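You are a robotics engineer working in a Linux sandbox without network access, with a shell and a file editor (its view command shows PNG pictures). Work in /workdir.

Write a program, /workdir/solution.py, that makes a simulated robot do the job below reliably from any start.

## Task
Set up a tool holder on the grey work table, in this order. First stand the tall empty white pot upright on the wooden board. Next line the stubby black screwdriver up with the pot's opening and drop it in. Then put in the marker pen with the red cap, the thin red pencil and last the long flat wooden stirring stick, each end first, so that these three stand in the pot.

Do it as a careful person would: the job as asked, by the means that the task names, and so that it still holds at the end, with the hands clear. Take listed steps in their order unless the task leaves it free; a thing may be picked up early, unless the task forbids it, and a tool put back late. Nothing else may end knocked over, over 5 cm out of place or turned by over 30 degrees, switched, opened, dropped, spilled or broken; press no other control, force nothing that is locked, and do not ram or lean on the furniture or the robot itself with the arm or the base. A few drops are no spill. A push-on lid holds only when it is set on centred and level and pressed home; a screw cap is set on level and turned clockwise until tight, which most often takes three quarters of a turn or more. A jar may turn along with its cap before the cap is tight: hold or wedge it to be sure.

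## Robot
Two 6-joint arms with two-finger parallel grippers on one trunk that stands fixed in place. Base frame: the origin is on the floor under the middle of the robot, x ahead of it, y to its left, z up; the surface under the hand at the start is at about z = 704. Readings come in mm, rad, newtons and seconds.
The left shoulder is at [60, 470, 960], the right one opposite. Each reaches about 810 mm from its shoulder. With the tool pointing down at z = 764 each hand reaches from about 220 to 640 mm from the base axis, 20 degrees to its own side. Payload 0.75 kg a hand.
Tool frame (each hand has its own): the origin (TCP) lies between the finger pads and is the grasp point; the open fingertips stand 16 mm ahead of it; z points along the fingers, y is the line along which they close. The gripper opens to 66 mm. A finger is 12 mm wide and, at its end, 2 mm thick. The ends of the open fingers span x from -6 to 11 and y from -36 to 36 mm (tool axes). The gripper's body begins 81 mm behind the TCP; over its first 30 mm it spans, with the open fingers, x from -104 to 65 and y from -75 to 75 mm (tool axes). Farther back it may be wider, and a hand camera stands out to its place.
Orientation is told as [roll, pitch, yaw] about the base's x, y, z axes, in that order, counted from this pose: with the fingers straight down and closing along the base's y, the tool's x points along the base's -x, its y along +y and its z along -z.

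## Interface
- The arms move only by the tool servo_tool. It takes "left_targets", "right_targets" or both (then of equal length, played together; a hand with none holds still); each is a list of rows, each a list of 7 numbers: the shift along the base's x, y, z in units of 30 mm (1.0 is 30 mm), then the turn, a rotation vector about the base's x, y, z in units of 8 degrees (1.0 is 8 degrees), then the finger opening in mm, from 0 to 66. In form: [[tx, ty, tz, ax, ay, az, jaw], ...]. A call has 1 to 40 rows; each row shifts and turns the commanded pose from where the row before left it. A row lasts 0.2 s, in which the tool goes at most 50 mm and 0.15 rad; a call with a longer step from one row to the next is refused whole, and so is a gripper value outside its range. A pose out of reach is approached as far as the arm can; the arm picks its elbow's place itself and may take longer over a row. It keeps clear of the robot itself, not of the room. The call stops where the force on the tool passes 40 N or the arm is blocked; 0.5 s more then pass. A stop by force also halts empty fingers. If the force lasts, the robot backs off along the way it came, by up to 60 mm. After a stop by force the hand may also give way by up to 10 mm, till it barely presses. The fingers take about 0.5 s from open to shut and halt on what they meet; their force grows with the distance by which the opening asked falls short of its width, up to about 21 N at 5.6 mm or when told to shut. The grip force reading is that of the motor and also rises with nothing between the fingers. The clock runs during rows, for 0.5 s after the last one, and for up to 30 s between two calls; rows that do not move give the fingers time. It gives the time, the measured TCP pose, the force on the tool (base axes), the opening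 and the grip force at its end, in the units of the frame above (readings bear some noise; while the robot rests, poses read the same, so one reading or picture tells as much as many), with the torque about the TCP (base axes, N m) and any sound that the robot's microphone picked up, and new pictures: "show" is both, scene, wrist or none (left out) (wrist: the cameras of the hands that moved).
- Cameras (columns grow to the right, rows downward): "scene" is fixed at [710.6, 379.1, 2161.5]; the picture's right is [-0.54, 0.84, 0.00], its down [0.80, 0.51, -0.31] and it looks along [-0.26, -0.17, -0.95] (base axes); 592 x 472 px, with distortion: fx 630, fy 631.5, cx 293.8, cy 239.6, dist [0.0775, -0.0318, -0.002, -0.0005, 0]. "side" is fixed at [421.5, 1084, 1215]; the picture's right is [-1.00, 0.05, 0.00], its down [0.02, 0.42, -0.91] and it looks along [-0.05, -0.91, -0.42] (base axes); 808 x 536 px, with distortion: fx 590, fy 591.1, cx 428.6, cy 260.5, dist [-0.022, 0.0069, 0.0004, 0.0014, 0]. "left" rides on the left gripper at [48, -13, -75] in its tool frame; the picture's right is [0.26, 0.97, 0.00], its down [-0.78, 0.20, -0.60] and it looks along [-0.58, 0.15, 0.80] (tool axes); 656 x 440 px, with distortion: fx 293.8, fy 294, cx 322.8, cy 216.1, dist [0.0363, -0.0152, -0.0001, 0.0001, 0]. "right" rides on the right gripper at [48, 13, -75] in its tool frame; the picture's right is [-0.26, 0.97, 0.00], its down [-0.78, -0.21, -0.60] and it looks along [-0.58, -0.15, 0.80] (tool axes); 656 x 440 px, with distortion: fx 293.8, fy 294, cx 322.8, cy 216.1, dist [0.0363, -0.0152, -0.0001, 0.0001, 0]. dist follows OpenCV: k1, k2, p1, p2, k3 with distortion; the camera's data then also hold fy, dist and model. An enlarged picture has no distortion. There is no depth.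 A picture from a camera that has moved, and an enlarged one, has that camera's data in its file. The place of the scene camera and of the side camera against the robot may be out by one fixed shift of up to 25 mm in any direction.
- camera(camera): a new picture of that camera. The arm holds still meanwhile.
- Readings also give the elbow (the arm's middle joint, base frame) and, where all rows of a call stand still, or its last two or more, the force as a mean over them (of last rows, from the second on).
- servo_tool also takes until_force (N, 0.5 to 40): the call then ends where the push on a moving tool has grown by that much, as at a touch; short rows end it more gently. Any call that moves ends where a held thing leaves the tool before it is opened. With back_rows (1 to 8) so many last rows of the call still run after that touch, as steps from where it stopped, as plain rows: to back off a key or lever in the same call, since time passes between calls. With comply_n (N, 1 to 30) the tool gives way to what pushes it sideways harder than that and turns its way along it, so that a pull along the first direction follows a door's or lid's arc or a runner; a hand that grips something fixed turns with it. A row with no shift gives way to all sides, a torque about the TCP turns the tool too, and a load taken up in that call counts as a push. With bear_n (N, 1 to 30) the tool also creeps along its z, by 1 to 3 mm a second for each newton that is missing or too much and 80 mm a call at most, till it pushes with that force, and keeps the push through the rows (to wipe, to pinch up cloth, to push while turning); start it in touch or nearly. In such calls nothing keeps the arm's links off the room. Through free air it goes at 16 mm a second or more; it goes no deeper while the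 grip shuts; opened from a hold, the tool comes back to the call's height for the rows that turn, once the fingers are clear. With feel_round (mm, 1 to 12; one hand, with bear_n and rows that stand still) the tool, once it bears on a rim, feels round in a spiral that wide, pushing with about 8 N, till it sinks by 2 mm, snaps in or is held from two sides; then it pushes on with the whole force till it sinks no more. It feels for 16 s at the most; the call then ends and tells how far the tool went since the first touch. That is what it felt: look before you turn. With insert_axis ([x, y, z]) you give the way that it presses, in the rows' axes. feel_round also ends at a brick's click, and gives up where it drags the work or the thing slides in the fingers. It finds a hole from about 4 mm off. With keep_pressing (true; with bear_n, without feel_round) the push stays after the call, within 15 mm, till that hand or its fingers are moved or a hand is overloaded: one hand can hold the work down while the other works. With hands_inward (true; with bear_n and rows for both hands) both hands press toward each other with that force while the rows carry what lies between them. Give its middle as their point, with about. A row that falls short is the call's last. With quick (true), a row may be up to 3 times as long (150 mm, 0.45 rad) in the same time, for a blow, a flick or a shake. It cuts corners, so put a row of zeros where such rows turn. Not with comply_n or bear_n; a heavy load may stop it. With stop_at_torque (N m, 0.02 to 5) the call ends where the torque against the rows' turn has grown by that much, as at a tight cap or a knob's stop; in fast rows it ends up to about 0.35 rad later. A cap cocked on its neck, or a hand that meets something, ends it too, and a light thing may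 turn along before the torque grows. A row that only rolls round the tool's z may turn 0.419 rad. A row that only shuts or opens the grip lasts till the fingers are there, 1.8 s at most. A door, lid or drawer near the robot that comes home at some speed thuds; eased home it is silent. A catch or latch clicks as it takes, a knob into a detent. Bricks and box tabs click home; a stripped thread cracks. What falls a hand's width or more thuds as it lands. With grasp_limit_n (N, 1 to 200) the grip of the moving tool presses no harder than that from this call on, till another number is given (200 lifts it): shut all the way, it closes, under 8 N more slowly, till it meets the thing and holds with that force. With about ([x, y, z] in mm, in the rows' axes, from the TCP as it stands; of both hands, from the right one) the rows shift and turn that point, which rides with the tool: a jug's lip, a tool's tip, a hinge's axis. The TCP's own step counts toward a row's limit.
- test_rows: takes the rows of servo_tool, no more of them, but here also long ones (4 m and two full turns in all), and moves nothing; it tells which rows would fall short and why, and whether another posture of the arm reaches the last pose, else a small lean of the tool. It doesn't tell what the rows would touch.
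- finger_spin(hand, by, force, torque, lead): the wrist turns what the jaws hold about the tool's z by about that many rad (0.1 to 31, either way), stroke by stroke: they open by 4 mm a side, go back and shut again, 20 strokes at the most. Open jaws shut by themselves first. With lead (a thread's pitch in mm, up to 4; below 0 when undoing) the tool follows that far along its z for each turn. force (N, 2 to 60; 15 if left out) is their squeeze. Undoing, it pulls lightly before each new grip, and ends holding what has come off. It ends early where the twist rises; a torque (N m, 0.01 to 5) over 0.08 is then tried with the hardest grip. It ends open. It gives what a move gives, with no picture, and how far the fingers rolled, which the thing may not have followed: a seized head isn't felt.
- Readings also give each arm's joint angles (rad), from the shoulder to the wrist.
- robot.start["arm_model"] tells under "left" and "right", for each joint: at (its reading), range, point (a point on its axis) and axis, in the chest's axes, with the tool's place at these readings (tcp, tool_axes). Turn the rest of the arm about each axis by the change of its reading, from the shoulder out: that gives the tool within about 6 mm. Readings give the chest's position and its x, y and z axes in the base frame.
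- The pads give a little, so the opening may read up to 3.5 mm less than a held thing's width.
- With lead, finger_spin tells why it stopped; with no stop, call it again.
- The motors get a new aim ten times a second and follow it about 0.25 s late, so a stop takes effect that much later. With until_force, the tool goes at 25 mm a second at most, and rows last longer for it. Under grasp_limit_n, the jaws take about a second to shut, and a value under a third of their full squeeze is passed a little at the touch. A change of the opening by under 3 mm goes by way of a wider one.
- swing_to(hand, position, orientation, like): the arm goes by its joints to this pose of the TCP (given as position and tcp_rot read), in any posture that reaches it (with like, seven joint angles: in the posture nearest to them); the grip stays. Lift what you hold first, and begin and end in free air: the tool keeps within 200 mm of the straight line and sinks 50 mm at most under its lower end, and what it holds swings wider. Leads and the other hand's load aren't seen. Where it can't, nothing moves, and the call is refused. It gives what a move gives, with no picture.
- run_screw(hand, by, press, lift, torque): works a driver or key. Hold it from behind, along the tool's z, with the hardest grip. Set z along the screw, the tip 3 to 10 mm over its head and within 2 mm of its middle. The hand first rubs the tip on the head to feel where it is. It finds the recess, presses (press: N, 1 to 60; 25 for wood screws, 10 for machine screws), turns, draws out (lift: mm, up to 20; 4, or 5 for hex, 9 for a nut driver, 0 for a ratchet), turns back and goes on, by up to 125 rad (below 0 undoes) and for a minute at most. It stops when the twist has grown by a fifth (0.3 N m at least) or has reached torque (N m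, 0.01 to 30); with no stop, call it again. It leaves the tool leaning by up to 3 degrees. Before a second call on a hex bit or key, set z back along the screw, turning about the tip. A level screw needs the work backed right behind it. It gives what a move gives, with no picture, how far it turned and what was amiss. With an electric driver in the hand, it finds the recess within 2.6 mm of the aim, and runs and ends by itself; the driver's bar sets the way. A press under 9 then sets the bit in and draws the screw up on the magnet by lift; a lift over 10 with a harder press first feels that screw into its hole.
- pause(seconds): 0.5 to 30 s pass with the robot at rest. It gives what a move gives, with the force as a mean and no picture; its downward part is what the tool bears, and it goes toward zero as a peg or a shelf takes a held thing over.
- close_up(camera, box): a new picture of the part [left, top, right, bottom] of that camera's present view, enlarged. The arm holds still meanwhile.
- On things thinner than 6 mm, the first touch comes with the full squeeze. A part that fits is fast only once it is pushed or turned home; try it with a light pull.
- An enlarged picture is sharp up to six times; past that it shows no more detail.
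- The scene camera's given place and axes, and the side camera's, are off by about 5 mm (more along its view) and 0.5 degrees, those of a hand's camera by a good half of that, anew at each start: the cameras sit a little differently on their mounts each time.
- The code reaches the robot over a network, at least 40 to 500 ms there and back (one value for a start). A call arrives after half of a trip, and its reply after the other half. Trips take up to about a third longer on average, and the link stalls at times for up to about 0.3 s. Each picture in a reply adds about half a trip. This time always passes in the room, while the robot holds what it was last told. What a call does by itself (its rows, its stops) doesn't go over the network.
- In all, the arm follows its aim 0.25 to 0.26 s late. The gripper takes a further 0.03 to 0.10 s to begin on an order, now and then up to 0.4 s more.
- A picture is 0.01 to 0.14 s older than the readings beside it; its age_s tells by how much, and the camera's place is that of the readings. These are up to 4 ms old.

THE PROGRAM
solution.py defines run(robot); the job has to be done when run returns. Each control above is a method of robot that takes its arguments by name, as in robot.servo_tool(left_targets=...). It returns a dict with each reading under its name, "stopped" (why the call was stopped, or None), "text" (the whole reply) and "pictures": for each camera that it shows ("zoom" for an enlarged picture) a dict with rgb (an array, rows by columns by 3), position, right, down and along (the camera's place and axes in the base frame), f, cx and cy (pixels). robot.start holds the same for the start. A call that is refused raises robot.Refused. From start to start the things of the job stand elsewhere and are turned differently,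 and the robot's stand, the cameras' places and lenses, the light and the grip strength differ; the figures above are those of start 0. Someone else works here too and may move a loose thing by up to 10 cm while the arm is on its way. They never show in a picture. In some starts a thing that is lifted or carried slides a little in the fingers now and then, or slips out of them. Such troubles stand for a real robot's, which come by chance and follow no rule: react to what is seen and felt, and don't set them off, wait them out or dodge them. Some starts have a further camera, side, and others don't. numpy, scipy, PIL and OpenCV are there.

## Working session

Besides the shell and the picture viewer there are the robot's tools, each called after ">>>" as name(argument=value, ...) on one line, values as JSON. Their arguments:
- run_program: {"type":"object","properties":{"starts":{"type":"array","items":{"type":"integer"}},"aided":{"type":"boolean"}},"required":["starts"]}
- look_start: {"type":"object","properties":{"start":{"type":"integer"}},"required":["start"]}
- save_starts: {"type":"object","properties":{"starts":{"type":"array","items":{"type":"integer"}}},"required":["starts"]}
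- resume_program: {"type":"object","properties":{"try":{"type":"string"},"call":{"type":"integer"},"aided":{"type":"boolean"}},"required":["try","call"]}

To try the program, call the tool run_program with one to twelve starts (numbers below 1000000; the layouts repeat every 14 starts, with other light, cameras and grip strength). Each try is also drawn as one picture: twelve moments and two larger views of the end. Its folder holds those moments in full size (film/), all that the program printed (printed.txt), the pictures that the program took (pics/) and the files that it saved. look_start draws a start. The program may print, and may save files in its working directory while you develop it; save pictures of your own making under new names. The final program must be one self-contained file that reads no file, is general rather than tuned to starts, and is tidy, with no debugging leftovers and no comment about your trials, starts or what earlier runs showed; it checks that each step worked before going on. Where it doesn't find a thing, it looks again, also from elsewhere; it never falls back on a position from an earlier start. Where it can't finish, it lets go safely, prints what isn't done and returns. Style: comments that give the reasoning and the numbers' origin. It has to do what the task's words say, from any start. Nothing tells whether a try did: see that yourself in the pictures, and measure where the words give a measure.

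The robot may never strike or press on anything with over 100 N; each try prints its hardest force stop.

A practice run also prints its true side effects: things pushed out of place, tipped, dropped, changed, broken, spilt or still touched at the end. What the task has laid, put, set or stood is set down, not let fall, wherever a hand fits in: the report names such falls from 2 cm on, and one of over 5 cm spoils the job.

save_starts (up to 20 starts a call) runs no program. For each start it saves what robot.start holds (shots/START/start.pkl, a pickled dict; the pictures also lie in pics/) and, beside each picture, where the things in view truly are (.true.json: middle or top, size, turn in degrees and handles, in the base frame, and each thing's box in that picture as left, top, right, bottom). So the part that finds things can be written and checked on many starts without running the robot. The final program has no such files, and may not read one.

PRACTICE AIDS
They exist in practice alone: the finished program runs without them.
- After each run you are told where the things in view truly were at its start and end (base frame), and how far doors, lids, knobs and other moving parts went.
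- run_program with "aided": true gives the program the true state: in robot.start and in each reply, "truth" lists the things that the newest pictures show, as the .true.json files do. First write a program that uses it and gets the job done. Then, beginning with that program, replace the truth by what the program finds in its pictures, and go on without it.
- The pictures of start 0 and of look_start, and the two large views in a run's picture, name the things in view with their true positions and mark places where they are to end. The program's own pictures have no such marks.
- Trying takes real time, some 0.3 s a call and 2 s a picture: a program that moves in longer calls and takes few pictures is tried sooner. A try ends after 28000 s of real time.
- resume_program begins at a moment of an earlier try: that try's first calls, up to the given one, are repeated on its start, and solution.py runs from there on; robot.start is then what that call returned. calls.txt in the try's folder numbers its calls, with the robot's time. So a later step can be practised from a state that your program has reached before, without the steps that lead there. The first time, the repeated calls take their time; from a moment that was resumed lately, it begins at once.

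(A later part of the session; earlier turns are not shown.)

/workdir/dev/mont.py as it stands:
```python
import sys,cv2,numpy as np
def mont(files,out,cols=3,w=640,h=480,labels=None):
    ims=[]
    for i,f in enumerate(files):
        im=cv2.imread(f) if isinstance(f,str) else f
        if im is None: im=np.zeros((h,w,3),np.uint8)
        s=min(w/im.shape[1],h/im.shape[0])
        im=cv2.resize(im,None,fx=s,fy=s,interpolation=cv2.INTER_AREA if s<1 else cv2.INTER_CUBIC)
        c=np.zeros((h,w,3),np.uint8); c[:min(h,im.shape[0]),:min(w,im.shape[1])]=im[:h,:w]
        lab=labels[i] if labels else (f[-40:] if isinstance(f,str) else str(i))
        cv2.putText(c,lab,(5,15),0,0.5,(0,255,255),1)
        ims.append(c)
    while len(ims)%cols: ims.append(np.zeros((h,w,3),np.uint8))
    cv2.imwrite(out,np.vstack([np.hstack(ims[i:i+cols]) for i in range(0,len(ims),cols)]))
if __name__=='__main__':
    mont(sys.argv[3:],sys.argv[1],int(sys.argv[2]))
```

>>> run_program(starts=[173,175,176,178,179,180,181,182,183,184,185,186])

```text
start 173: the program ran to its end; ended at 448 s after 315 calls; force stops 0; side effects: none; picture: runs/054_start173/film.png
truly, at the start (base frame, mm): mixing pot middle [431.0, 372.0, 769.0], turned 57.0 degrees; sample board middle [465.0, 92.0, 710.0], turned -28.0 degrees; stubby screwdriver middle [465.0, -342.0, 720.0], turned -4.0 degrees; marker pen middle [380.0, -97.0, 713.0], turned 156.0 degrees; pencil middle [446.0, -285.0, 708.0], turned 175.0 degrees; stirring stick middle [397.0, 521.0, 708.0], turned 6.0 degrees
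truly, at the end (base frame, mm): mixing pot middle [475.0, 87.0, 781.0], turned 55.0 degrees; sample board middle [465.0, 92.0, 710.0], turned -28.0 degrees; stubby screwdriver middle [478.0, 82.0, 733.0], turned 168.0 degrees; marker pen middle [464.0, 47.0, 788.0], turned -102.0 degrees; pencil middle [439.0, 125.0, 805.0], turned 137.0 degrees; stirring stick middle [489.0, 143.0, 839.0], turned 73.0 degrees; lifter lever middle [408.0, -700.0, 766.0], turned to 48.0 degrees (shut 48.0, open 0.0); suction lifter middle [430.0, -700.0, 760.0], turned -90.0 degrees
truly, parts that move: lifter lever turns from 48 (shut) to 0 (open) degrees: 48 at the start, 48 to 48 on the way, 48 at the end

start 175: the program ran to its end; ended at 443 s after 374 calls; force stops 0; side effects: none; picture: runs/054_start175/film.png
truly, at the start (base frame, mm): mixing pot middle [418.0, 339.0, 769.0], turned 97.0 degrees; sample board middle [345.0, 134.0, 710.0], turned 170.0 degrees; stubby screwdriver middle [305.0, -129.0, 720.0], turned -103.0 degrees; marker pen middle [389.0, -24.0, 713.0], turned 171.0 degrees; pencil middle [474.0, -193.0, 708.0], turned -103.0 degrees; stirring stick middle [359.0, 495.0, 708.0], turned -11.0 degrees; tiling sponge middle [630.0, 575.0, 727.0]
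truly, at the end (base frame, mm): mixing pot middle [333.0, 135.0, 781.0], turned 100.0 degrees; sample board middle [345.0, 134.0, 710.0], turned 170.0 degrees; stubby screwdriver middle [328.0, 135.0, 736.0], turned 3.0 degrees; marker pen middle [352.0, 167.0, 787.0], turned 60.0 degrees; pencil middle [340.0, 83.0, 805.0], turned -73.0 degrees; stirring stick middle [382.0, 108.0, 838.0], turned -22.0 degrees; lifter lever middle [359.0, -600.0, 766.0], turned to 48.0 degrees (shut 48.0, open 0.0); suction lifter middle [380.0, -600.0, 760.0], turned -90.0 degrees
truly, parts that move: lifter lever turns from 48 (shut) to 0 (open) degrees: 48 at the start, 48 to 48 on the way, 48 at the end

start 176: the program ran to its end; ended at 654 s after 446 calls; force stops 0; side effects: none; picture: runs/054_start176/film.png
truly, at the start (base frame, mm): mixing pot middle [427.0, 238.0, 769.0], turned 2.0 degrees; sample board middle [550.0, 37.0, 710.0], turned -12.0 degrees; stubby screwdriver middle [390.0, -435.0, 720.0], turned 63.0 degrees; marker pen middle [458.0, -258.0, 713.0], turned 177.0 degrees; pencil middle [463.0, -198.0, 708.0], turned 5.0 degrees; stirring stick middle [550.0, 337.0, 708.0], turned -1.0 degrees
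truly, at the end (base frame, mm): mixing pot middle [547.0, 47.0, 781.0], turned 77.0 degrees; sample board middle [550.0, 37.0, 710.0], turned -12.0 degrees; stubby screwdriver middle [542.0, 44.0, 736.0], turned -48.0 degrees; marker pen middle [582.0, 50.0, 786.0], turned -12.0 degrees; pencil middle [553.0, 6.0, 800.0], turned 108.0 degrees; stirring stick middle [508.0, 7.0, 836.0], turned 53.0 degrees; lifter lever middle [459.0, -700.0, 766.0], turned to 48.0 degrees (shut 48.0, open 0.0); suction lifter middle [480.0, -700.0, 760.0], turned -90.0 degrees
truly, parts that move: lifter lever turns from 48 (shut) to 0 (open) degrees: 48 at the start, 48 to 48 on the way, 48 at the end
Setback while putting in the marker: stopped in row 1 (left hand): the held thing left the tool; the commanded pose is now the measured one
Setback while putting in the stick: the pot does not stand on the board

start 178: the program ran to its end; ended at 338 s after 287 calls; force stops 0; side effects: none; picture: runs/054_start178/film.png
truly, at the start (base frame, mm): mixing pot middle [378.0, 102.0, 769.0], turned 111.0 degrees; sample board middle [388.0, -146.0, 710.0], turned -76.0 degrees; stubby screwdriver middle [491.0, -536.0, 720.0], turned 80.0 degrees; marker pen middle [418.0, -383.0, 713.0], turned 1.0 degrees; pencil middle [384.0, -516.0, 708.0], turned -43.0 degrees; stirring stick middle [473.0, 360.0, 708.0], turned 116.0 degrees; lifter lever middle [359.0, -650.0, 766.0], turned to 48.0 degrees (shut 48.0, open 0.0)
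truly, at the end (base frame, mm): mixing pot middle [382.0, -147.0, 781.0], turned 104.0 degrees; sample board middle [388.0, -146.0, 710.0], turned -76.0 degrees; stubby screwdriver middle [380.0, -142.0, 736.0], turned -33.0 degrees; marker pen middle [383.0, -185.0, 787.0], turned -82.0 degrees; pencil middle [430.0, -134.0, 804.0], turned -172.0 degrees; stirring stick middle [396.0, -94.0, 839.0], turned -88.0 degrees; lifter lever middle [359.0, -650.0, 766.0], turned to 48.0 degrees (shut 48.0, open 0.0); suction lifter middle [380.0, -650.0, 760.0], turned -90.0 degrees
truly, parts that move: lifter lever turns from 48 (shut) to 0 (open) degrees: 48 at the start, 48 to 48 on the way, 48 at the end

start 179: the program ran to its end; ended at 527 s after 346 calls; force stops 0; side effects: none; picture: runs/054_start179/film.png
truly, at the start (base frame, mm): mixing pot middle [386.0, 234.0, 769.0], turned -111.0 degrees; sample board middle [384.0, -40.0, 710.0], turned -22.0 degrees; stubby screwdriver middle [485.0, -446.0, 720.0], turned 116.0 degrees; marker pen middle [315.0, -263.0, 713.0], turned 98.0 degrees; pencil middle [522.0, -279.0, 708.0], turned 76.0 degrees; stirring stick middle [453.0, 461.0, 708.0], turned 38.0 degrees
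truly, at the end (base frame, mm): mixing pot middle [380.0, -44.0, 781.0], turned -118.0 degrees; sample board middle [384.0, -40.0, 710.0], turned -22.0 degrees; stubby screwdriver middle [376.0, -39.0, 736.0], turned -2.0 degrees; marker pen middle [402.0, -75.0, 787.0], turned 121.0 degrees; pencil middle [379.0, 9.0, 805.0], turned -95.0 degrees; stirring stick middle [355.0, -95.0, 838.0], turned 68.0 degrees; lifter lever middle [358.0, -600.0, 766.0], turned to 48.0 degrees (shut 48.0, open 0.0); suction lifter middle [380.0, -600.0, 760.0], turned -90.0 degrees
truly, parts that move: lifter lever turns from 48 (shut) to 0 (open) degrees: 48 at the start, 48 to 48 on the way, 48 at the end

start 180: the program ran to its end; ended at 524 s after 340 calls; force stops 0; side effects: none; picture: runs/054_start180/film.png
truly, at the start (base frame, mm): mixing pot middle [424.0, 144.0, 769.0], turned -7.0 degrees; sample board middle [462.0, -81.0, 710.0], turned -18.0 degrees; stubby screwdriver middle [424.0, -487.0, 720.0], turned 55.0 degrees; marker pen middle [332.0, -227.0, 713.0], turned -180.0 degrees; pencil middle [351.0, -327.0, 708.0], turned 13.0 degrees; stirring stick middle [325.0, 360.0, 708.0], turned 57.0 degrees
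truly, at the end (base frame, mm): mixing pot middle [460.0, -80.0, 781.0], turned 29.0 degrees; sample board middle [462.0, -81.0, 710.0], turned -18.0 degrees; stubby screwdriver middle [451.0, -84.0, 734.0], turned 90.0 degrees; marker pen middle [498.0, -70.0, 787.0], turned -167.0 degrees; pencil middle [462.0, -90.0, 786.0], turned -35.0 degrees; stirring stick middle [486.0, -30.0, 839.0], turned 75.0 degrees; lifter lever middle [359.0, -650.0, 766.0], turned to 48.0 degrees (shut 48.0, open 0.0); suction lifter middle [380.0, -650.0, 760.0], turned -90.0 degrees
truly, parts that move: lifter lever turns from 48 (shut) to 0 (open) degrees: 48 at the start, 48 to 48 on the way, 48 at the end
Setback while putting in the screwdriver: stopped in row 9 (right hand): the held thing left the tool; the commanded pose is now the measured one
Setback while putting in the screwdriver: the screwdriver is not where it was

start 181: the program ran to its end; ended at 393 s after 326 calls; force stops 0; side effects: none; picture: runs/054_start181/film.png
truly, at the start (base frame, mm): mixing pot middle [375.0, 244.0, 769.0], turned -174.0 degrees; sample board middle [400.0, 47.0, 710.0], turned 173.0 degrees; stubby screwdriver middle [352.0, -345.0, 720.0], turned -113.0 degrees; marker pen middle [355.0, -146.0, 713.0], turned -47.0 degrees; pencil middle [343.0, -235.0, 708.0], turned -8.0 degrees; stirring stick middle [458.0, 413.0, 708.0], turned 29.0 degrees
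truly, at the end (base frame, mm): mixing pot middle [385.0, 50.0, 781.0], turned -171.0 degrees; sample board middle [400.0, 47.0, 710.0], turned 173.0 degrees; stubby screwdriver middle [379.0, 49.0, 736.0], turned -24.0 degrees; marker pen middle [411.0, 80.0, 787.0], turned -138.0 degrees; pencil middle [371.0, 1.0, 805.0], turned -107.0 degrees; stirring stick middle [411.0, 1.0, 836.0], turned 120.0 degrees; lifter lever middle [358.0, -600.0, 766.0], turned to 48.0 degrees (shut 48.0, open 0.0); suction lifter middle [380.0, -600.0, 760.0], turned -90.0 degrees
truly, parts that move: lifter lever turns from 48 (shut) to 0 (open) degrees: 48 at the start, 48 to 48 on the way, 48 at the end
Setback while standing the pot on the board: the pot is not where it was

start 182: the program ran to its end; ended at 415 s after 348 calls; force stops 0; side effects: none; picture: runs/054_start182/film.png
truly, at the start (base frame, mm): mixing pot middle [526.0, 339.0, 769.0], turned 16.0 degrees; sample board middle [458.0, 29.0, 710.0], turned -172.0 degrees; stubby screwdriver middle [353.0, -187.0, 720.0], turned -175.0 degrees; marker pen middle [364.0, -133.0, 713.0], turned 176.0 degrees; pencil middle [505.0, -195.0, 708.0], turned -170.0 degrees; stirring stick middle [466.0, 543.0, 708.0], turned -21.0 degrees
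truly, at the end (base frame, mm): mixing pot middle [464.0, 50.0, 781.0], turned 24.0 degrees; sample board middle [458.0, 29.0, 710.0], turned -172.0 degrees; stubby screwdriver middle [473.0, 39.0, 737.0], turned -139.0 degrees; marker pen middle [464.0, 89.0, 787.0], turned 89.0 degrees; pencil middle [420.0, 24.0, 805.0], turned -151.0 degrees; stirring stick middle [408.0, 69.0, 839.0], turned -15.0 degrees; lifter lever middle [409.0, -700.0, 766.0], turned to 48.0 degrees (shut 48.0, open 0.0); suction lifter middle [430.0, -700.0, 760.0], turned -90.0 degrees
truly, parts that move: lifter lever turns from 48 (shut) to 0 (open) degrees: 48 at the start, 48 to 48 on the way, 48 at the end

start 183: the program ran to its end; ended at 521 s after 324 calls; force stops 0; side effects: none; picture: runs/054_start183/film.png
truly, at the start (base frame, mm): mixing pot middle [471.0, 279.0, 769.0], turned -174.0 degrees; sample board middle [389.0, 36.0, 710.0], turned 98.0 degrees; stubby screwdriver middle [377.0, -335.0, 720.0], turned 61.0 degrees; marker pen middle [430.0, -120.0, 713.0], turned 0.0 degrees; pencil middle [512.0, -280.0, 708.0], turned -144.0 degrees; stirring stick middle [519.0, 475.0, 708.0], turned 123.0 degrees
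truly, at the end (base frame, mm): mixing pot middle [397.0, 49.0, 781.0], turned -173.0 degrees; sample board middle [389.0, 36.0, 710.0], turned 98.0 degrees; stubby screwdriver middle [405.0, 40.0, 736.0], turned -148.0 degrees; marker pen middle [394.0, 89.0, 787.0], turned -92.0 degrees; pencil middle [347.0, 34.0, 805.0], turned -167.0 degrees; stirring stick middle [395.0, -7.0, 838.0], turned -95.0 degrees; lifter lever middle [408.0, -700.0, 766.0], turned to 48.0 degrees (shut 48.0, open 0.0); suction lifter middle [430.0, -700.0, 760.0], turned -90.0 degrees
truly, parts that move: lifter lever turns from 48 (shut) to 0 (open) degrees: 48 at the start, 48 to 48 on the way, 48 at the end
Setback while putting in the screwdriver: the screwdriver is not where it was

start 184: the program ran to its end; ended at 418 s after 305 calls; force stops 0; side effects: none; picture: runs/054_start184/film.png
truly, at the start (base frame, mm): mixing pot middle [365.0, 486.0, 769.0], turned 38.0 degrees; sample board middle [381.0, 100.0, 710.0], turned 66.0 degrees; stubby screwdriver middle [510.0, -226.0, 720.0], turned -4.0 degrees; marker pen middle [402.0, -93.0, 713.0], turned -14.0 degrees; pencil middle [307.0, -185.0, 708.0], turned 24.0 degrees; stirring stick middle [393.0, 610.0, 708.0], turned 2.0 degrees
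truly, at the end (base frame, mm): mixing pot middle [384.0, 110.0, 781.0], turned 37.0 degrees; sample board middle [381.0, 100.0, 710.0], turned 66.0 degrees; stubby screwdriver middle [396.0, 101.0, 734.0], turned -132.0 degrees; marker pen middle [346.0, 102.0, 787.0], turned 15.0 degrees; pencil middle [385.0, 163.0, 805.0], turned 75.0 degrees; stirring stick middle [389.0, 55.0, 839.0], turned -93.0 degrees; lifter lever middle [359.0, -600.0, 766.0], turned to 48.0 degrees (shut 48.0, open 0.0); suction lifter middle [380.0, -600.0, 760.0], turned -90.0 degrees
truly, parts that move: lifter lever turns from 48 (shut) to 0 (open) degrees: 48 at the start, 48 to 48 on the way, 48 at the end

start 185: the program ran to its end; ended at 477 s after 343 calls; force stops 0; side effects: none; picture: runs/054_start185/film.png
truly, at the start (base frame, mm): mixing pot middle [403.0, 213.0, 769.0], turned -82.0 degrees; sample board middle [415.0, -41.0, 710.0], turned 16.0 degrees; stubby screwdriver middle [451.0, -349.0, 720.0], turned -22.0 degrees; marker pen middle [585.0, -186.0, 713.0], turned 77.0 degrees; pencil middle [427.0, -245.0, 708.0], turned 144.0 degrees; stirring stick middle [438.0, 470.0, 708.0], turned -101.0 degrees
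truly, at the end (base frame, mm): mixing pot middle [413.0, -42.0, 781.0], turned -78.0 degrees; sample board middle [415.0, -41.0, 710.0], turned 16.0 degrees; stubby screwdriver middle [408.0, -40.0, 729.0], turned -4.0 degrees; marker pen middle [439.0, -11.0, 787.0], turned -133.0 degrees; pencil middle [389.0, -86.0, 804.0], turned -109.0 degrees; stirring stick middle [436.0, -95.0, 839.0], turned 109.0 degrees; lifter lever middle [408.0, -650.0, 766.0], turned to 48.0 degrees (shut 48.0, open 0.0); suction lifter middle [430.0, -650.0, 760.0], turned -90.0 degrees
truly, parts that move: lifter lever turns from 48 (shut) to 0 (open) degrees: 48 at the start, 48 to 48 on the way, 48 at the end
Setback while putting in the screwdriver: stopped in row 9 (right hand): the held thing left the tool; the commanded pose is now the measured one

start 186: the program ran to its end; ended at 393 s after 337 calls; force stops 0; side effects: none; picture: runs/054_start186/film.png
truly, at the start (base frame, mm): mixing pot middle [333.0, 179.0, 769.0], turned -178.0 degrees; sample board middle [381.0, -52.0, 710.0], turned 147.0 degrees; stubby screwdriver middle [312.0, -480.0, 720.0], turned -143.0 degrees; marker pen middle [509.0, -245.0, 713.0], turned 21.0 degrees; pencil middle [476.0, -419.0, 708.0], turned -69.0 degrees; stirring stick middle [439.0, 316.0, 708.0], turned -164.0 degrees; tiling sponge middle [630.0, 275.0, 727.0]; notched spreader middle [600.0, -584.0, 739.0], turned -86.0 degrees
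truly, at the end (base frame, mm): mixing pot middle [386.0, -57.0, 781.0], turned -176.0 degrees; sample board middle [381.0, -52.0, 710.0], turned 147.0 degrees; stubby screwdriver middle [386.0, -62.0, 736.0], turned 121.0 degrees; marker pen middle [395.0, -18.0, 787.0], turned -102.0 degrees; pencil middle [348.0, -91.0, 804.0], turned 40.0 degrees; stirring stick middle [329.0, -54.0, 839.0], turned 178.0 degrees
```

```bash
cd /workdir && python3 /tmp/v.py 054; for d in runs/054_start*; do echo "== $d"; cat $d/printed.txt; done; cat /tmp/v.py; ls runs/054_start176 runs/054_start176/film
```

```text
== runs/054_start173
== runs/054_start175
== runs/054_start176
Setback while putting in the marker: stopped in row 1 (left hand): the held thing left the tool; the commanded pose is now the measured one
Setback while putting in the stick: the pot does not stand on the board
== runs/054_start178
== runs/054_start179
== runs/054_start180
Setback while putting in the screwdriver: stopped in row 9 (right hand): the held thing left the tool; the commanded pose is now the measured one
Setback while putting in the screwdriver: the screwdriver is not where it was
== runs/054_start181
Setback while standing the pot on the board: the pot is not where it was
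== runs/054_start182
== runs/054_start183
Setback while putting in the screwdriver: the screwdriver is not where it was
== runs/054_start184
== runs/054_start185
Setback while putting in the screwdriver: stopped in row 9 (right hand): the held thing left the tool; the commanded pose is now the measured one
== runs/054_start186
import sys,glob,cv2; sys.path.insert(0,'/workdir/dev')
from mont import mont
ims=[];labs=[]
for d in sorted(glob.glob('runs/%s_*'%sys.argv[1])):
    f=sorted(x for x in glob.glob(d+'/film/*') if x.endswith(('png','jpg')))
    im=cv2.imread(f[11] if len(f)>11 else f[-1]); h,w=im.shape[:2]
    ims.append(im[int(h*.2):int(h*.85),int(w*.08):int(w*.75)]); labs.append(d[-3:])
mont(ims,'/tmp/v.png',4,440,340,labs)
runs/054_start176:
calls.txt
film
film.png
pics
printed.txt
solution.py

runs/054_start176/film:
00_0s.png
01_32s.png
02_66s.png
03_92s.png
04_128s.png
05_178s.png
06_265s.png
07_358s.png
08_457s.png
09_527s.png
10_586s.png
11_654s.png
```

View /tmp/v.png

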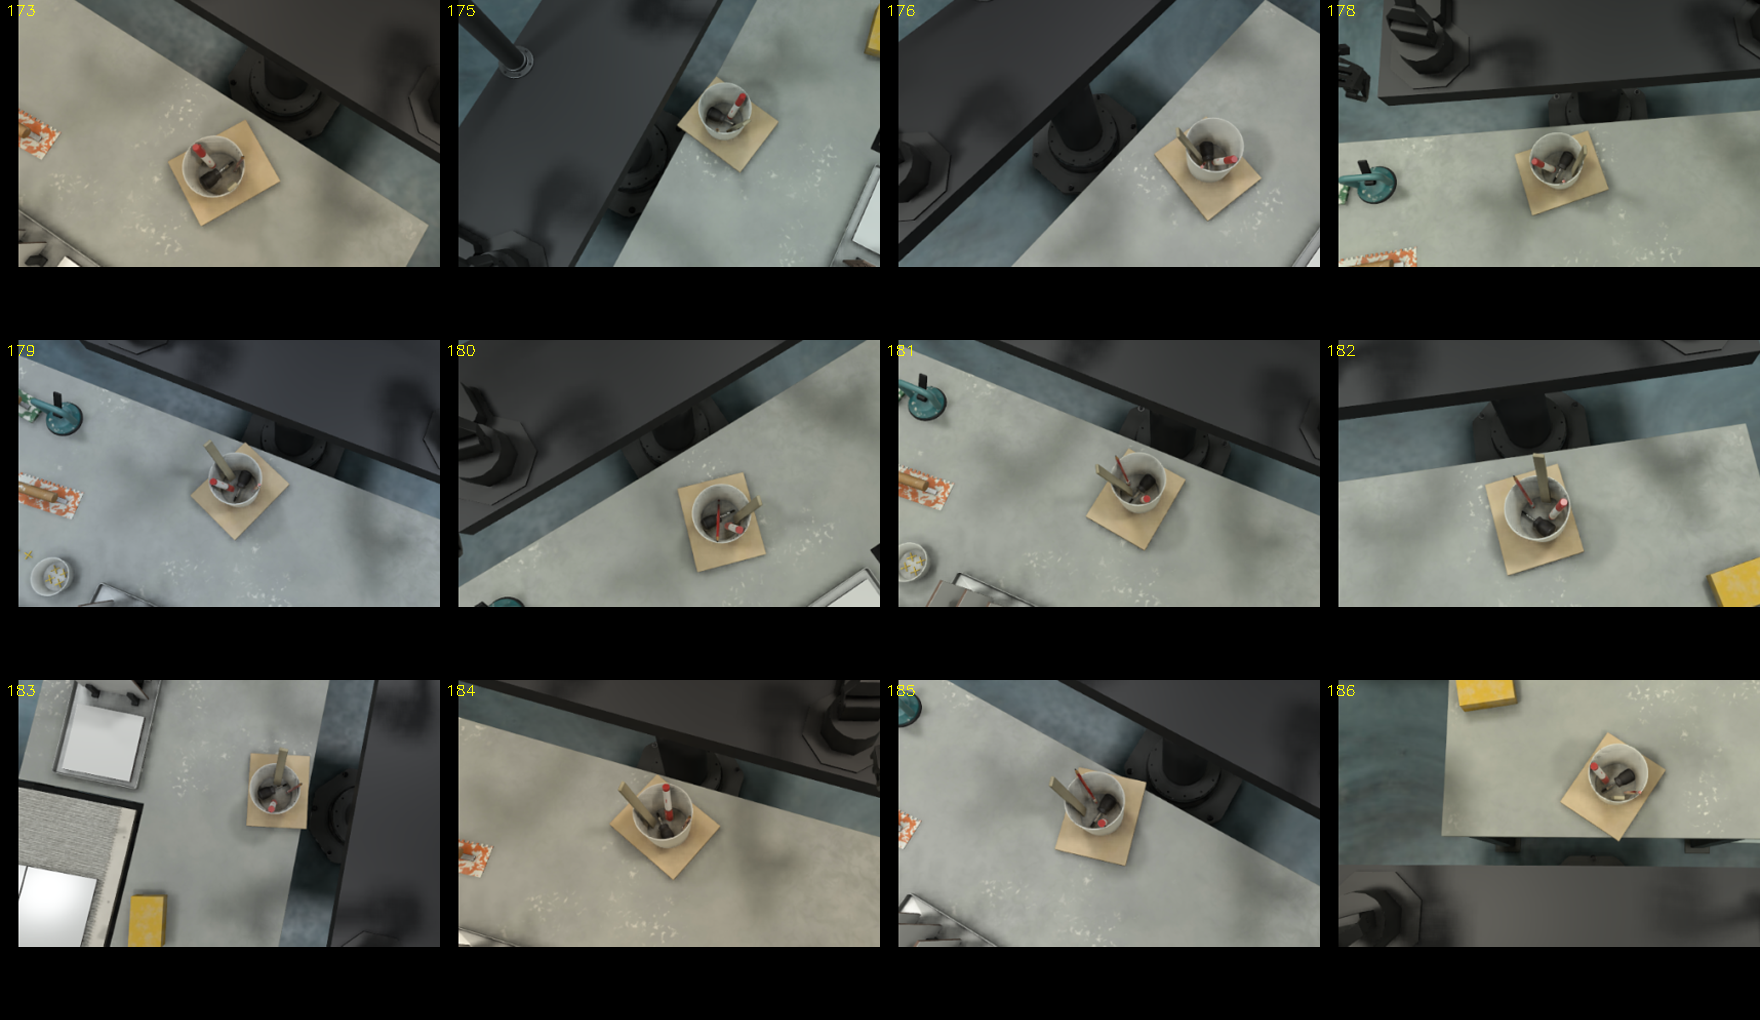

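View /workdir/runs/054_start176/film.png

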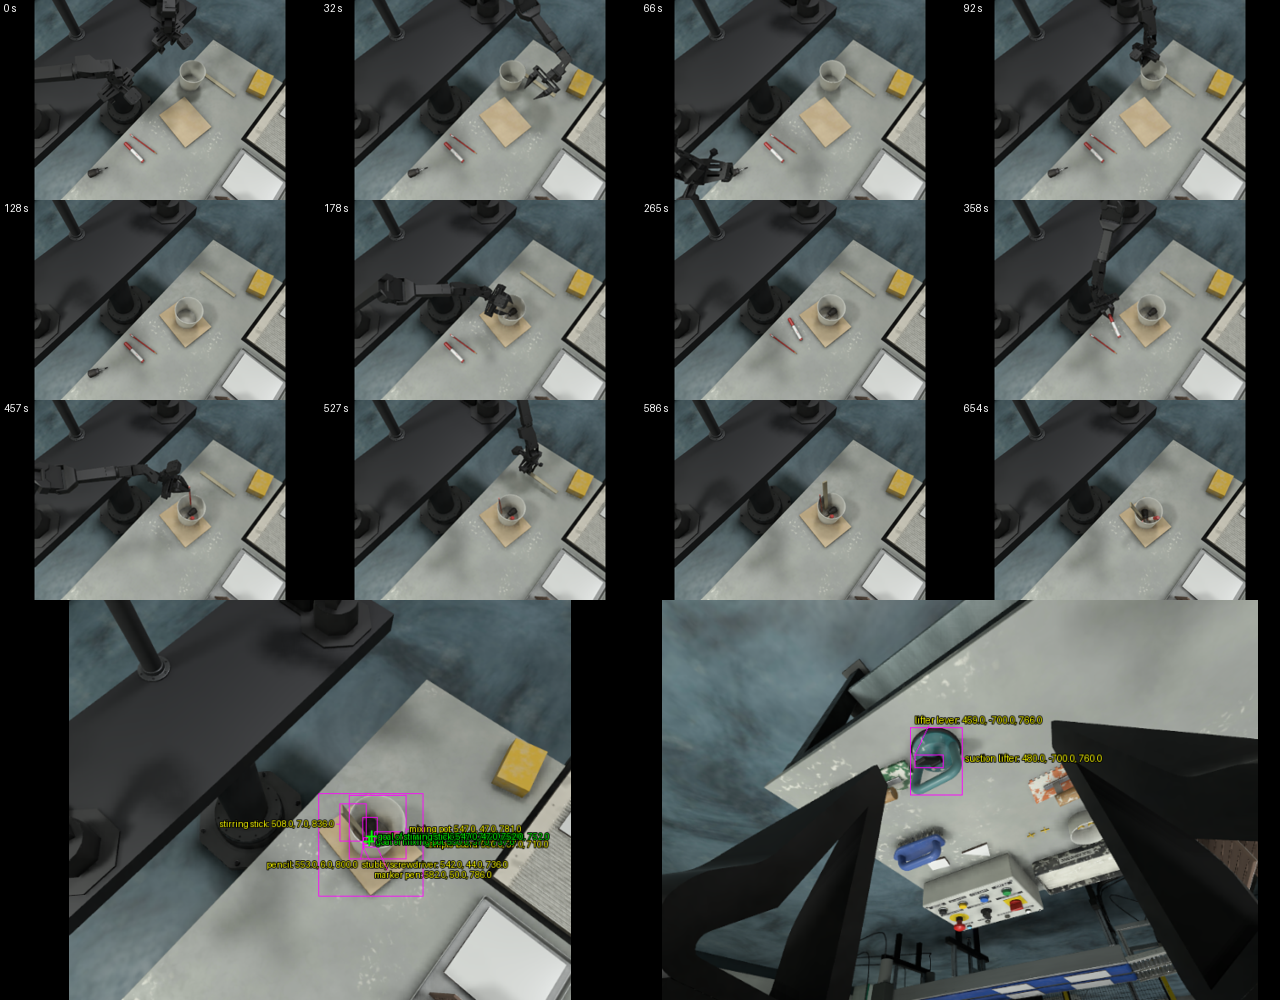

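View /workdir/runs/054_start180/film.png

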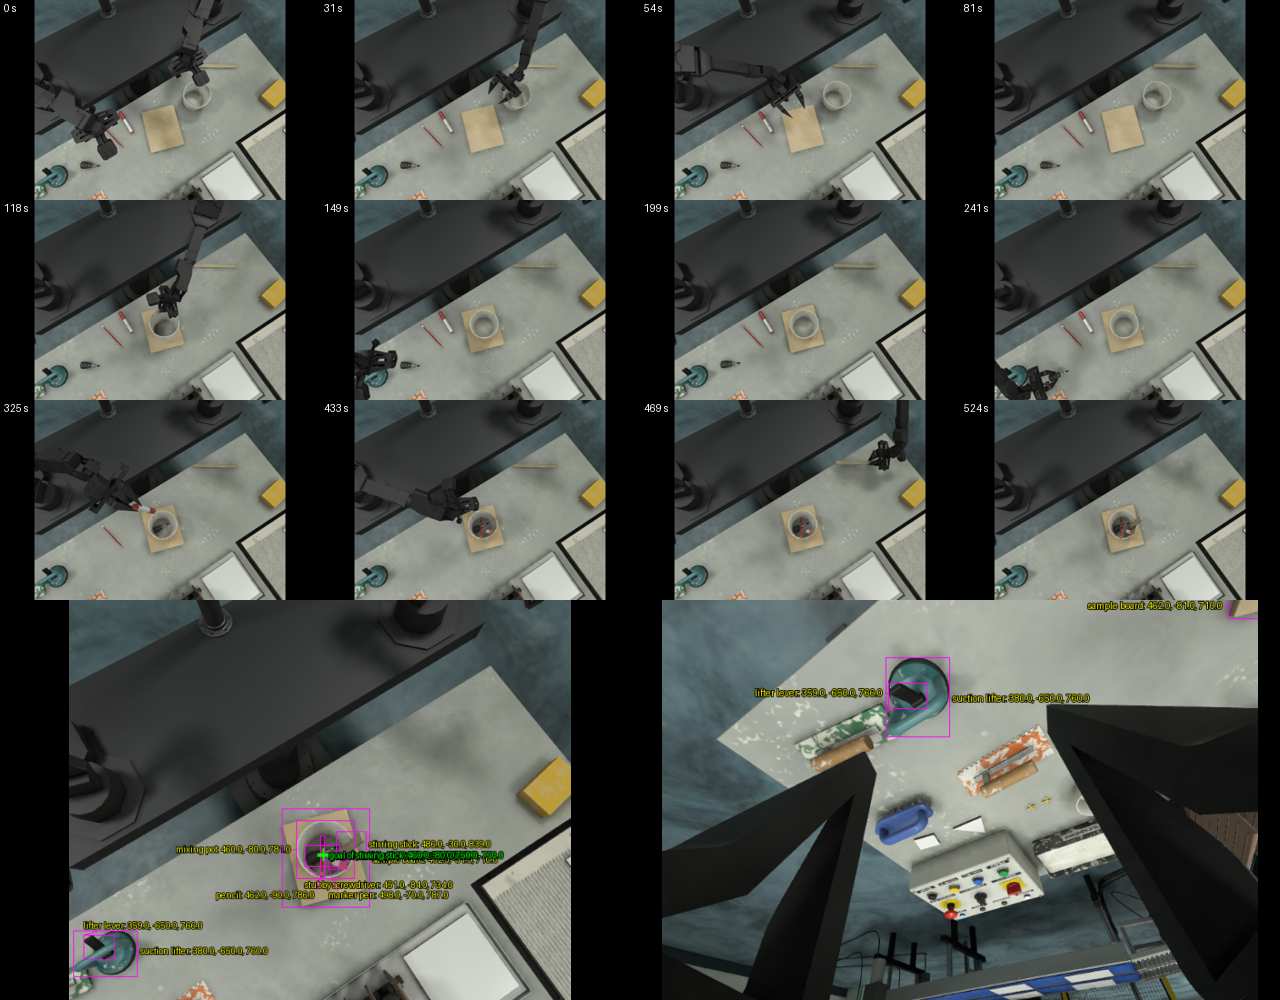

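```bash
cd /workdir; ls runs/054_start176/pics | grep -v json | tr '\n' ' '; echo; ls runs/054_start180/pics | grep -v json | tail -12 | tr '\n' ' '; echo; grep -n "does not stand on the board" -B14 -A6 solution.py; sed -n 300,446p runs/054_start176/calls.txt | cut -c1-150
```

```text
000_left.png 000_right.png 000_scene.png 000_side.png 008_scene.png 013_left.png 016_left.png 020_left.png 024_left.png 028_left.png 032_left.png 041_right.png 044_right.png 047_right.png 051_right.png 054_right.png 057_right.png 062_scene.png 063_zoom.png 064_scene.png 067_left.png 073_left.png 090_zoom.png 109_left.png 114_scene.png 117_right.png 121_right.png 142_zoom.png 171_left.png 176_scene.png 180_right.png 186_right.png 215_scene.png 219_right.png 231_left.png 256_scene.png 260_right.png 272_left.png 293_zoom.png 319_left.png 323_scene.png 327_right.png 334_right.png 354_zoom.png 382_left.png 386_scene.png 389_left.png 394_left.png 412_zoom.png 440_left.png 443_scene.png 444_scene.png 448_left.png 452_left.png 469_zoom.png 486_left.png 488_left.png 
254_zoom.png 277_right.png 281_scene.png 284_right.png 288_right.png 305_zoom.png 326_right.png 330_scene.png 333_left.png 336_left.png 356_zoom.png 379_right.png 
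1430-        try:
1431-            self.carry_pot(arm, last @ np.linalg.inv(planned) @ pinch, target)
1432-        except self.troubles:
1433-            if arm.holding:     # back to where it stood, which is known to be free
1434-                arm.settle(shifted(pinch, CARRY_HEIGHT * UP), 4, 20)
1435-                arm.settle(shifted(pinch, 15 * UP))
1436-                arm.lower(pinch, 4)
1437-            raise
1438-        arm.set_jaw(POT_JAW, 11)
1439-        room.move_pot(target)
1440-        arm.settle(shifted(arm.tool, (PINCH_DEPTH + HOVER) * UP), 20)
1441-        arm.set_jaw(OPEN)
1442-        self.refind_pot(self.look_at(room.pot + POT_HEIGHT * UP))
1443-        if not self.pot_is_on_board():
1444:            raise Setback("the pot does not stand on the board")
1445-
1446-    def pinch_pot(self, arm, grip):
1447-        """Take a last look and pinch the pot's wall; returns the tool pose that was aimed at."""
1448-        hover = shifted(grip, self.room.pot + (PINCH_DEPTH + HOVER) * UP)
1449-        self.travel(arm, arm.solve(hover))
1450-        arm.settle(hover, 5)
--
1576-            if arm.holding:
1577-                self.lay_down(grip, place)
1578-            raise
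1579-        arm.set_jaw(shape.release_jaw, 5)
1580-        room.things[shape] = arm.tool @ np.linalg.inv(grip.tool)    # for routes to keep clear of
1581-        # Rising comes first, or the fingertips might hook the rim on their way back. They end
1582-        # so far over the thing's top that the sag of the next swing does not bring them down on it.
1583-        arm.rise(5)
1584-        arm.line(shifted(backed_off(arm.tool), 5 * UP), 6)
1585-        arm.line(shifted(arm.tool, 75 * UP))
1586-        arm.set_jaw(OPEN)
1587-        if not self.inspect(shape):
1588-            raise Setback(f"the {shape.name} is not to be seen in the pot")
1589-        if not self.pot_is_on_board():
1590:            raise Setback("the pot does not stand on the board")
1591-
1592-    def lower_into_pot(self, grip, release):
1593-        """Line the held thing up over the opening and take it down to its release pose."""
1594-        room, arm, tries = self.room, grip.arm, self.lifted.count(grip.shape)
1595-        hover = grip.over_rim(room, release)
1596-        self.travel(arm, arm.solve(hover, grip.bend), grip.load)
300 434.7 s servo_tool
301 435.7 s servo_tool
302 436.7 s servo_tool
303 438.0 s servo_tool
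304 439.0 s servo_tool
305 440.0 s servo_tool
306 441.4 s servo_tool
307 443.6 s servo_tool
308 445.0 s swing_to
309 447.2 s swing_to
310 449.3 s swing_to
311 451.4 s swing_to
312 452.6 s swing_to
313 453.6 s servo_tool
314 454.0 s close_up
315 455.5 s servo_tool
316 456.5 s servo_tool
317 460.4 s servo_tool
318 461.4 s servo_tool
319 462.4 s servo_tool
320 463.8 s servo_tool
321 465.2 s servo_tool
322 466.4 s servo_tool
323 467.7 s servo_tool
324 468.7 s servo_tool
325 469.7 s servo_tool
326 473.4 s servo_tool
327 474.6 s servo_tool
328 475.8 s servo_tool
329 477.0 s servo_tool
330 478.2 s servo_tool
331 480.4 s servo_tool
332 482.7 s servo_tool
333 484.1 s servo_tool
334 486.1 s swing_to
335 487.9 s swing_to
336 489.7 s swing_to
337 491.2 s swing_to
338 492.7 s swing_to
339 494.2 s swing_to
340 494.5 s camera
341 497.3 s swing_to
342 498.8 s swing_to
343 500.3 s swing_to
344 500.6 s camera
345 503.8 s swing_to
346 505.5 s swing_to
347 505.8 s camera
348 508.8 s swing_to
349 510.9 s swing_to
350 513.1 s swing_to
351 514.2 s servo_tool
352 514.5 s camera
353 516.1 s servo_tool
354 517.2 s servo_tool
355 518.4 s servo_tool
356 519.5 s servo_tool
357 520.5 s servo_tool
358 521.5 s servo_tool
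359 522.6 s servo_tool
360 523.6 s servo_tool
361 525.0 s servo_tool
362 527.2 s servo_tool
363 529.2 s swing_to
364 531.1 s swing_to
365 533.0 s swing_to
366 535.0 s swing_to
367 536.2 s swing_to
368 537.2 s servo_tool
369 537.5 s close_up
370 539.2 s servo_tool
371 540.2 s servo_tool
372 544.3 s servo_tool
373 545.7 s servo_tool
374 547.1 s servo_tool
375 548.3 s servo_tool
376 549.4 s servo_tool
377 550.4 s servo_tool
378 551.4 s servo_tool
379 552.4 s servo_tool
380 553.4 s servo_tool
381 554.5 s servo_tool
382 555.5 s servo_tool
383 556.7 s servo_tool
384 559.6 s servo_tool
385 560.8 s servo_tool
386 562.2 s servo_tool
387 563.4 s servo_tool
388 565.4 s servo_tool
389 567.7 s servo_tool
390 569.1 s servo_tool
391 570.5 s swing_to
392 572.4 s swing_to
393 574.3 s swing_to
394 576.2 s swing_to
395 577.3 s swing_to
396 577.6 s camera
397 581.6 s swing_to
398 583.6 s swing_to
399 583.9 s camera
400 585.5 s camera
401 588.8 s swing_to
402 590.5 s swing_to
403 592.1 s swing_to
404 592.4 s camera
405 594.6 s swing_to
406 596.3 s swing_to
407 597.3 s servo_tool
408 597.6 s camera
409 599.6 s servo_tool
410 600.6 s servo_tool
411 602.0 s servo_tool
412 603.4 s servo_tool
413 604.7 s servo_tool
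414 605.7 s servo_tool
415 606.7 s servo_tool
416 607.7 s servo_tool
417 608.8 s servo_tool
418 609.8 s servo_tool
419 611.2 s servo_tool
420 613.4 s servo_tool
421 615.2 s servo_tool
422 619.3 s servo_tool
423 620.5 s servo_tool
424 620.8 s close_up
425 622.5 s servo_tool
426 623.7 s servo_tool
427 624.9 s servo_tool
428 625.9 s servo_tool
429 626.9 s servo_tool
430 628.0 s servo_tool
431 629.0 s servo_tool
432 630.0 s servo_tool
433 632.6 s servo_tool
434 634.9 s servo_tool
435 636.3 s servo_tool
436 637.7 s servo_tool
437 639.2 s swing_to
438 640.9 s swing_to
439 642.6 s swing_to
440 643.9 s swing_to
441 644.2 s camera
442 645.9 s swing_to
443 646.2 s camera
444 650.2 s swing_to
445 651.8 s swing_to
446 653.4 s swing_to
```

```bash
cd /workdir; cat > /tmp/w.py <<'E'
import sys,cv2; sys.path.insert(0,'/workdir/dev')
from mont import mont
ims=[];labs=[]
for n in ['114','176','215','256','323','386','443']:
    im=cv2.imread(f'runs/054_start176/pics/{n}_scene.png'); ims.append(im[170:400,170:470]); labs.append('176/'+n)
for s,n in [('176','488_left'),('180','326_right'),('180','379_right'),('176','440_left'),('176','382_left')]:
    im=cv2.imread(f'runs/054_start{s}/pics/{n}.png'); ims.append(im[40:400,90:560]); labs.append(s+'/'+n)
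mont(ims,'/tmp/w.png',4,450,345,labs)
E
python3 /tmp/w.py; grep -n -i "pencil" solution.py | head -12; grep -n "^POT_" solution.py; grep -n "def pot_is_on_board" -A8 solution.py
```

```text
1:"""Set up a tool holder: pot on the board, then screwdriver, marker, pencil and stick into it.
181:PENCIL = Shape(
182:    "pencil", 172, 8, 8, key=("red", 3),
189:# Held well in from its end: that keeps its weight's lever short and the hand above the pencil.
201:TOOLS = (SCREWDRIVER, MARKER, PENCIL, STICK)        # in the order that the task gives
30:POT_HEIGHT, POT_FLOOR = 130.0, 4.0
31:POT_RIM_RADIUS, POT_FLOOR_RADIUS, POT_WALL = 66.7, 52.5, 2.5    # radii to the wall's middle
1216:POT_JAW = 44.0          # leaves 20 mm on either side of the pot's wall
1417:    def pot_is_on_board(self):
1418-        return inside_board(self.room.board, self.room.pot) > POT_FLOOR_RADIUS + 3
1419-
1420-    def stand_pot(self):
1421-        """Stand the pot on the board, unless it is there already."""
1422-        room = self.room
1423-        self.survey()
1424-        self.refind_pot(self.look_at(room.pot + POT_HEIGHT * UP))
1425-        if self.pot_is_on_board():
```

View /tmp/w.png

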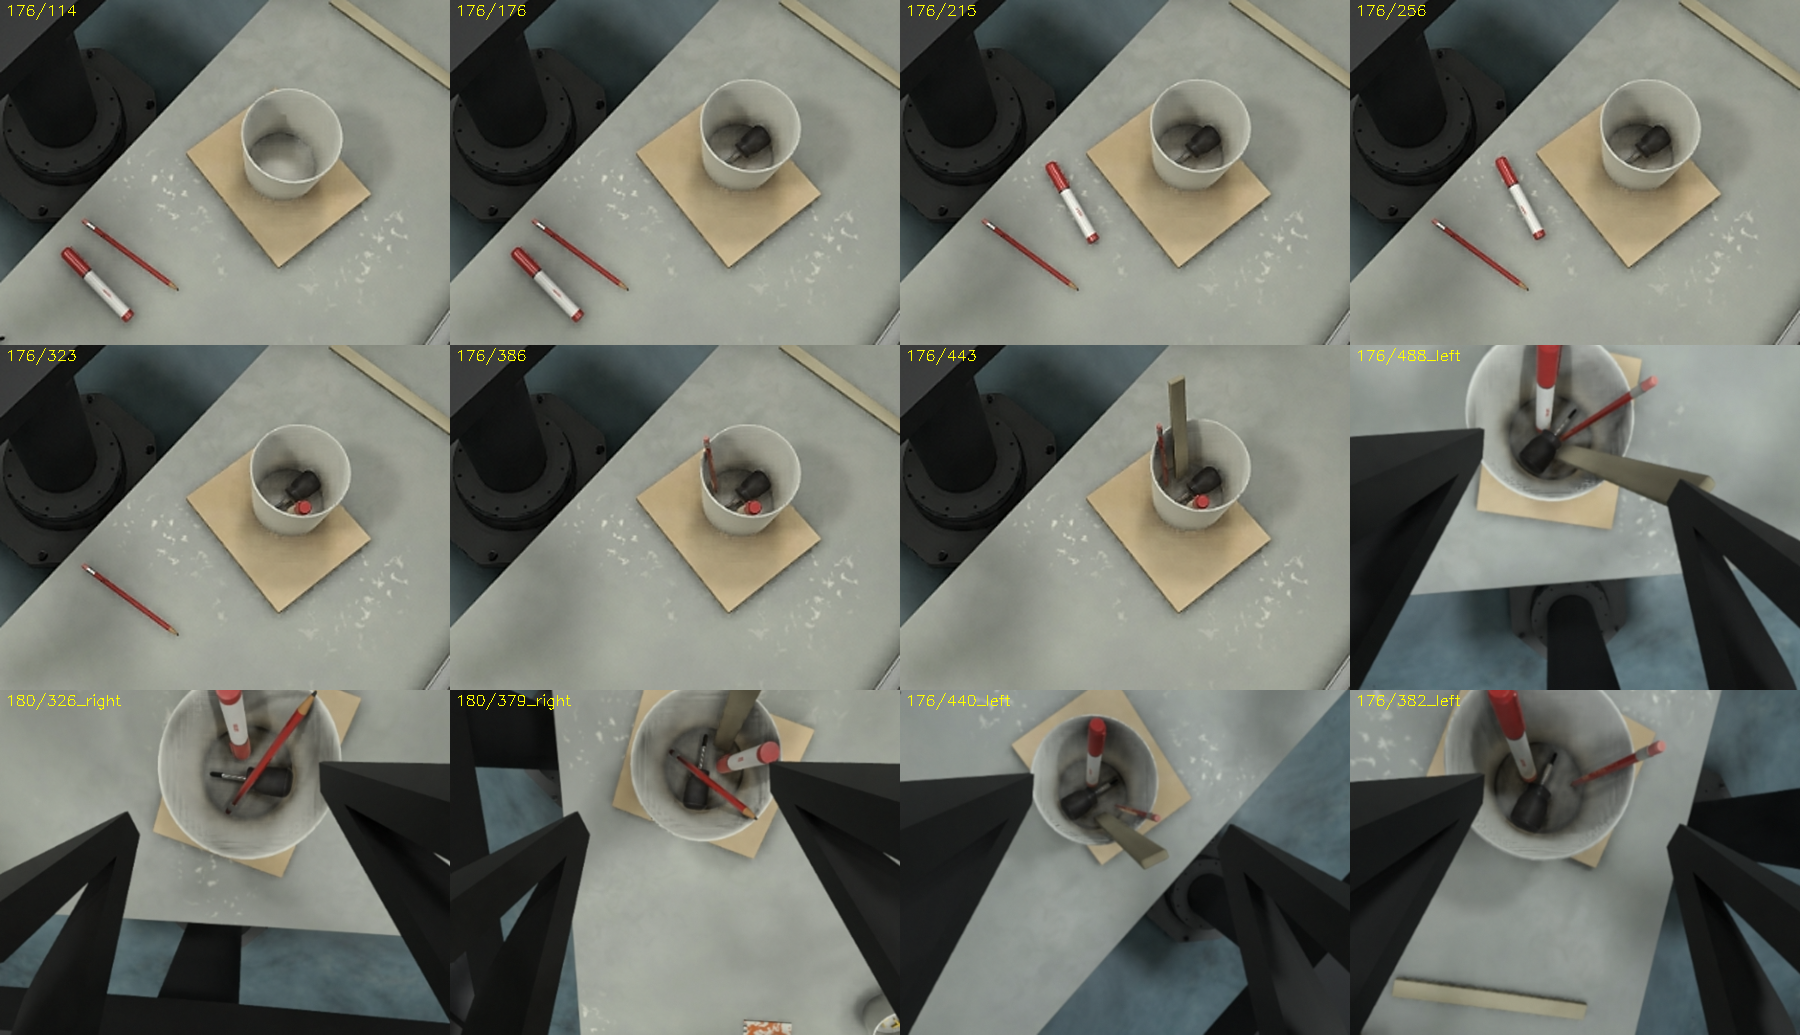

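```bash
cd /workdir; cmp solution.py runs/054_start186/solution.py && echo "solution.py is the file that ran"; grep -n -E "open\(|imread|imwrite|pickle|truth|np\.(load|save)" solution.py; grep -n -E "^(import|from) " solution.py
```

```text
solution.py is the file that ran
12:from contextlib import suppress
13:from copy import copy
14:from dataclasses import dataclass, replace
15:from functools import partial
16:from itertools import product
18:import cv2
19:import numpy as np
20:from scipy.ndimage import map_coordinates
21:from scipy.optimize import least_squares
22:from scipy.spatial.transform import Rotation
```

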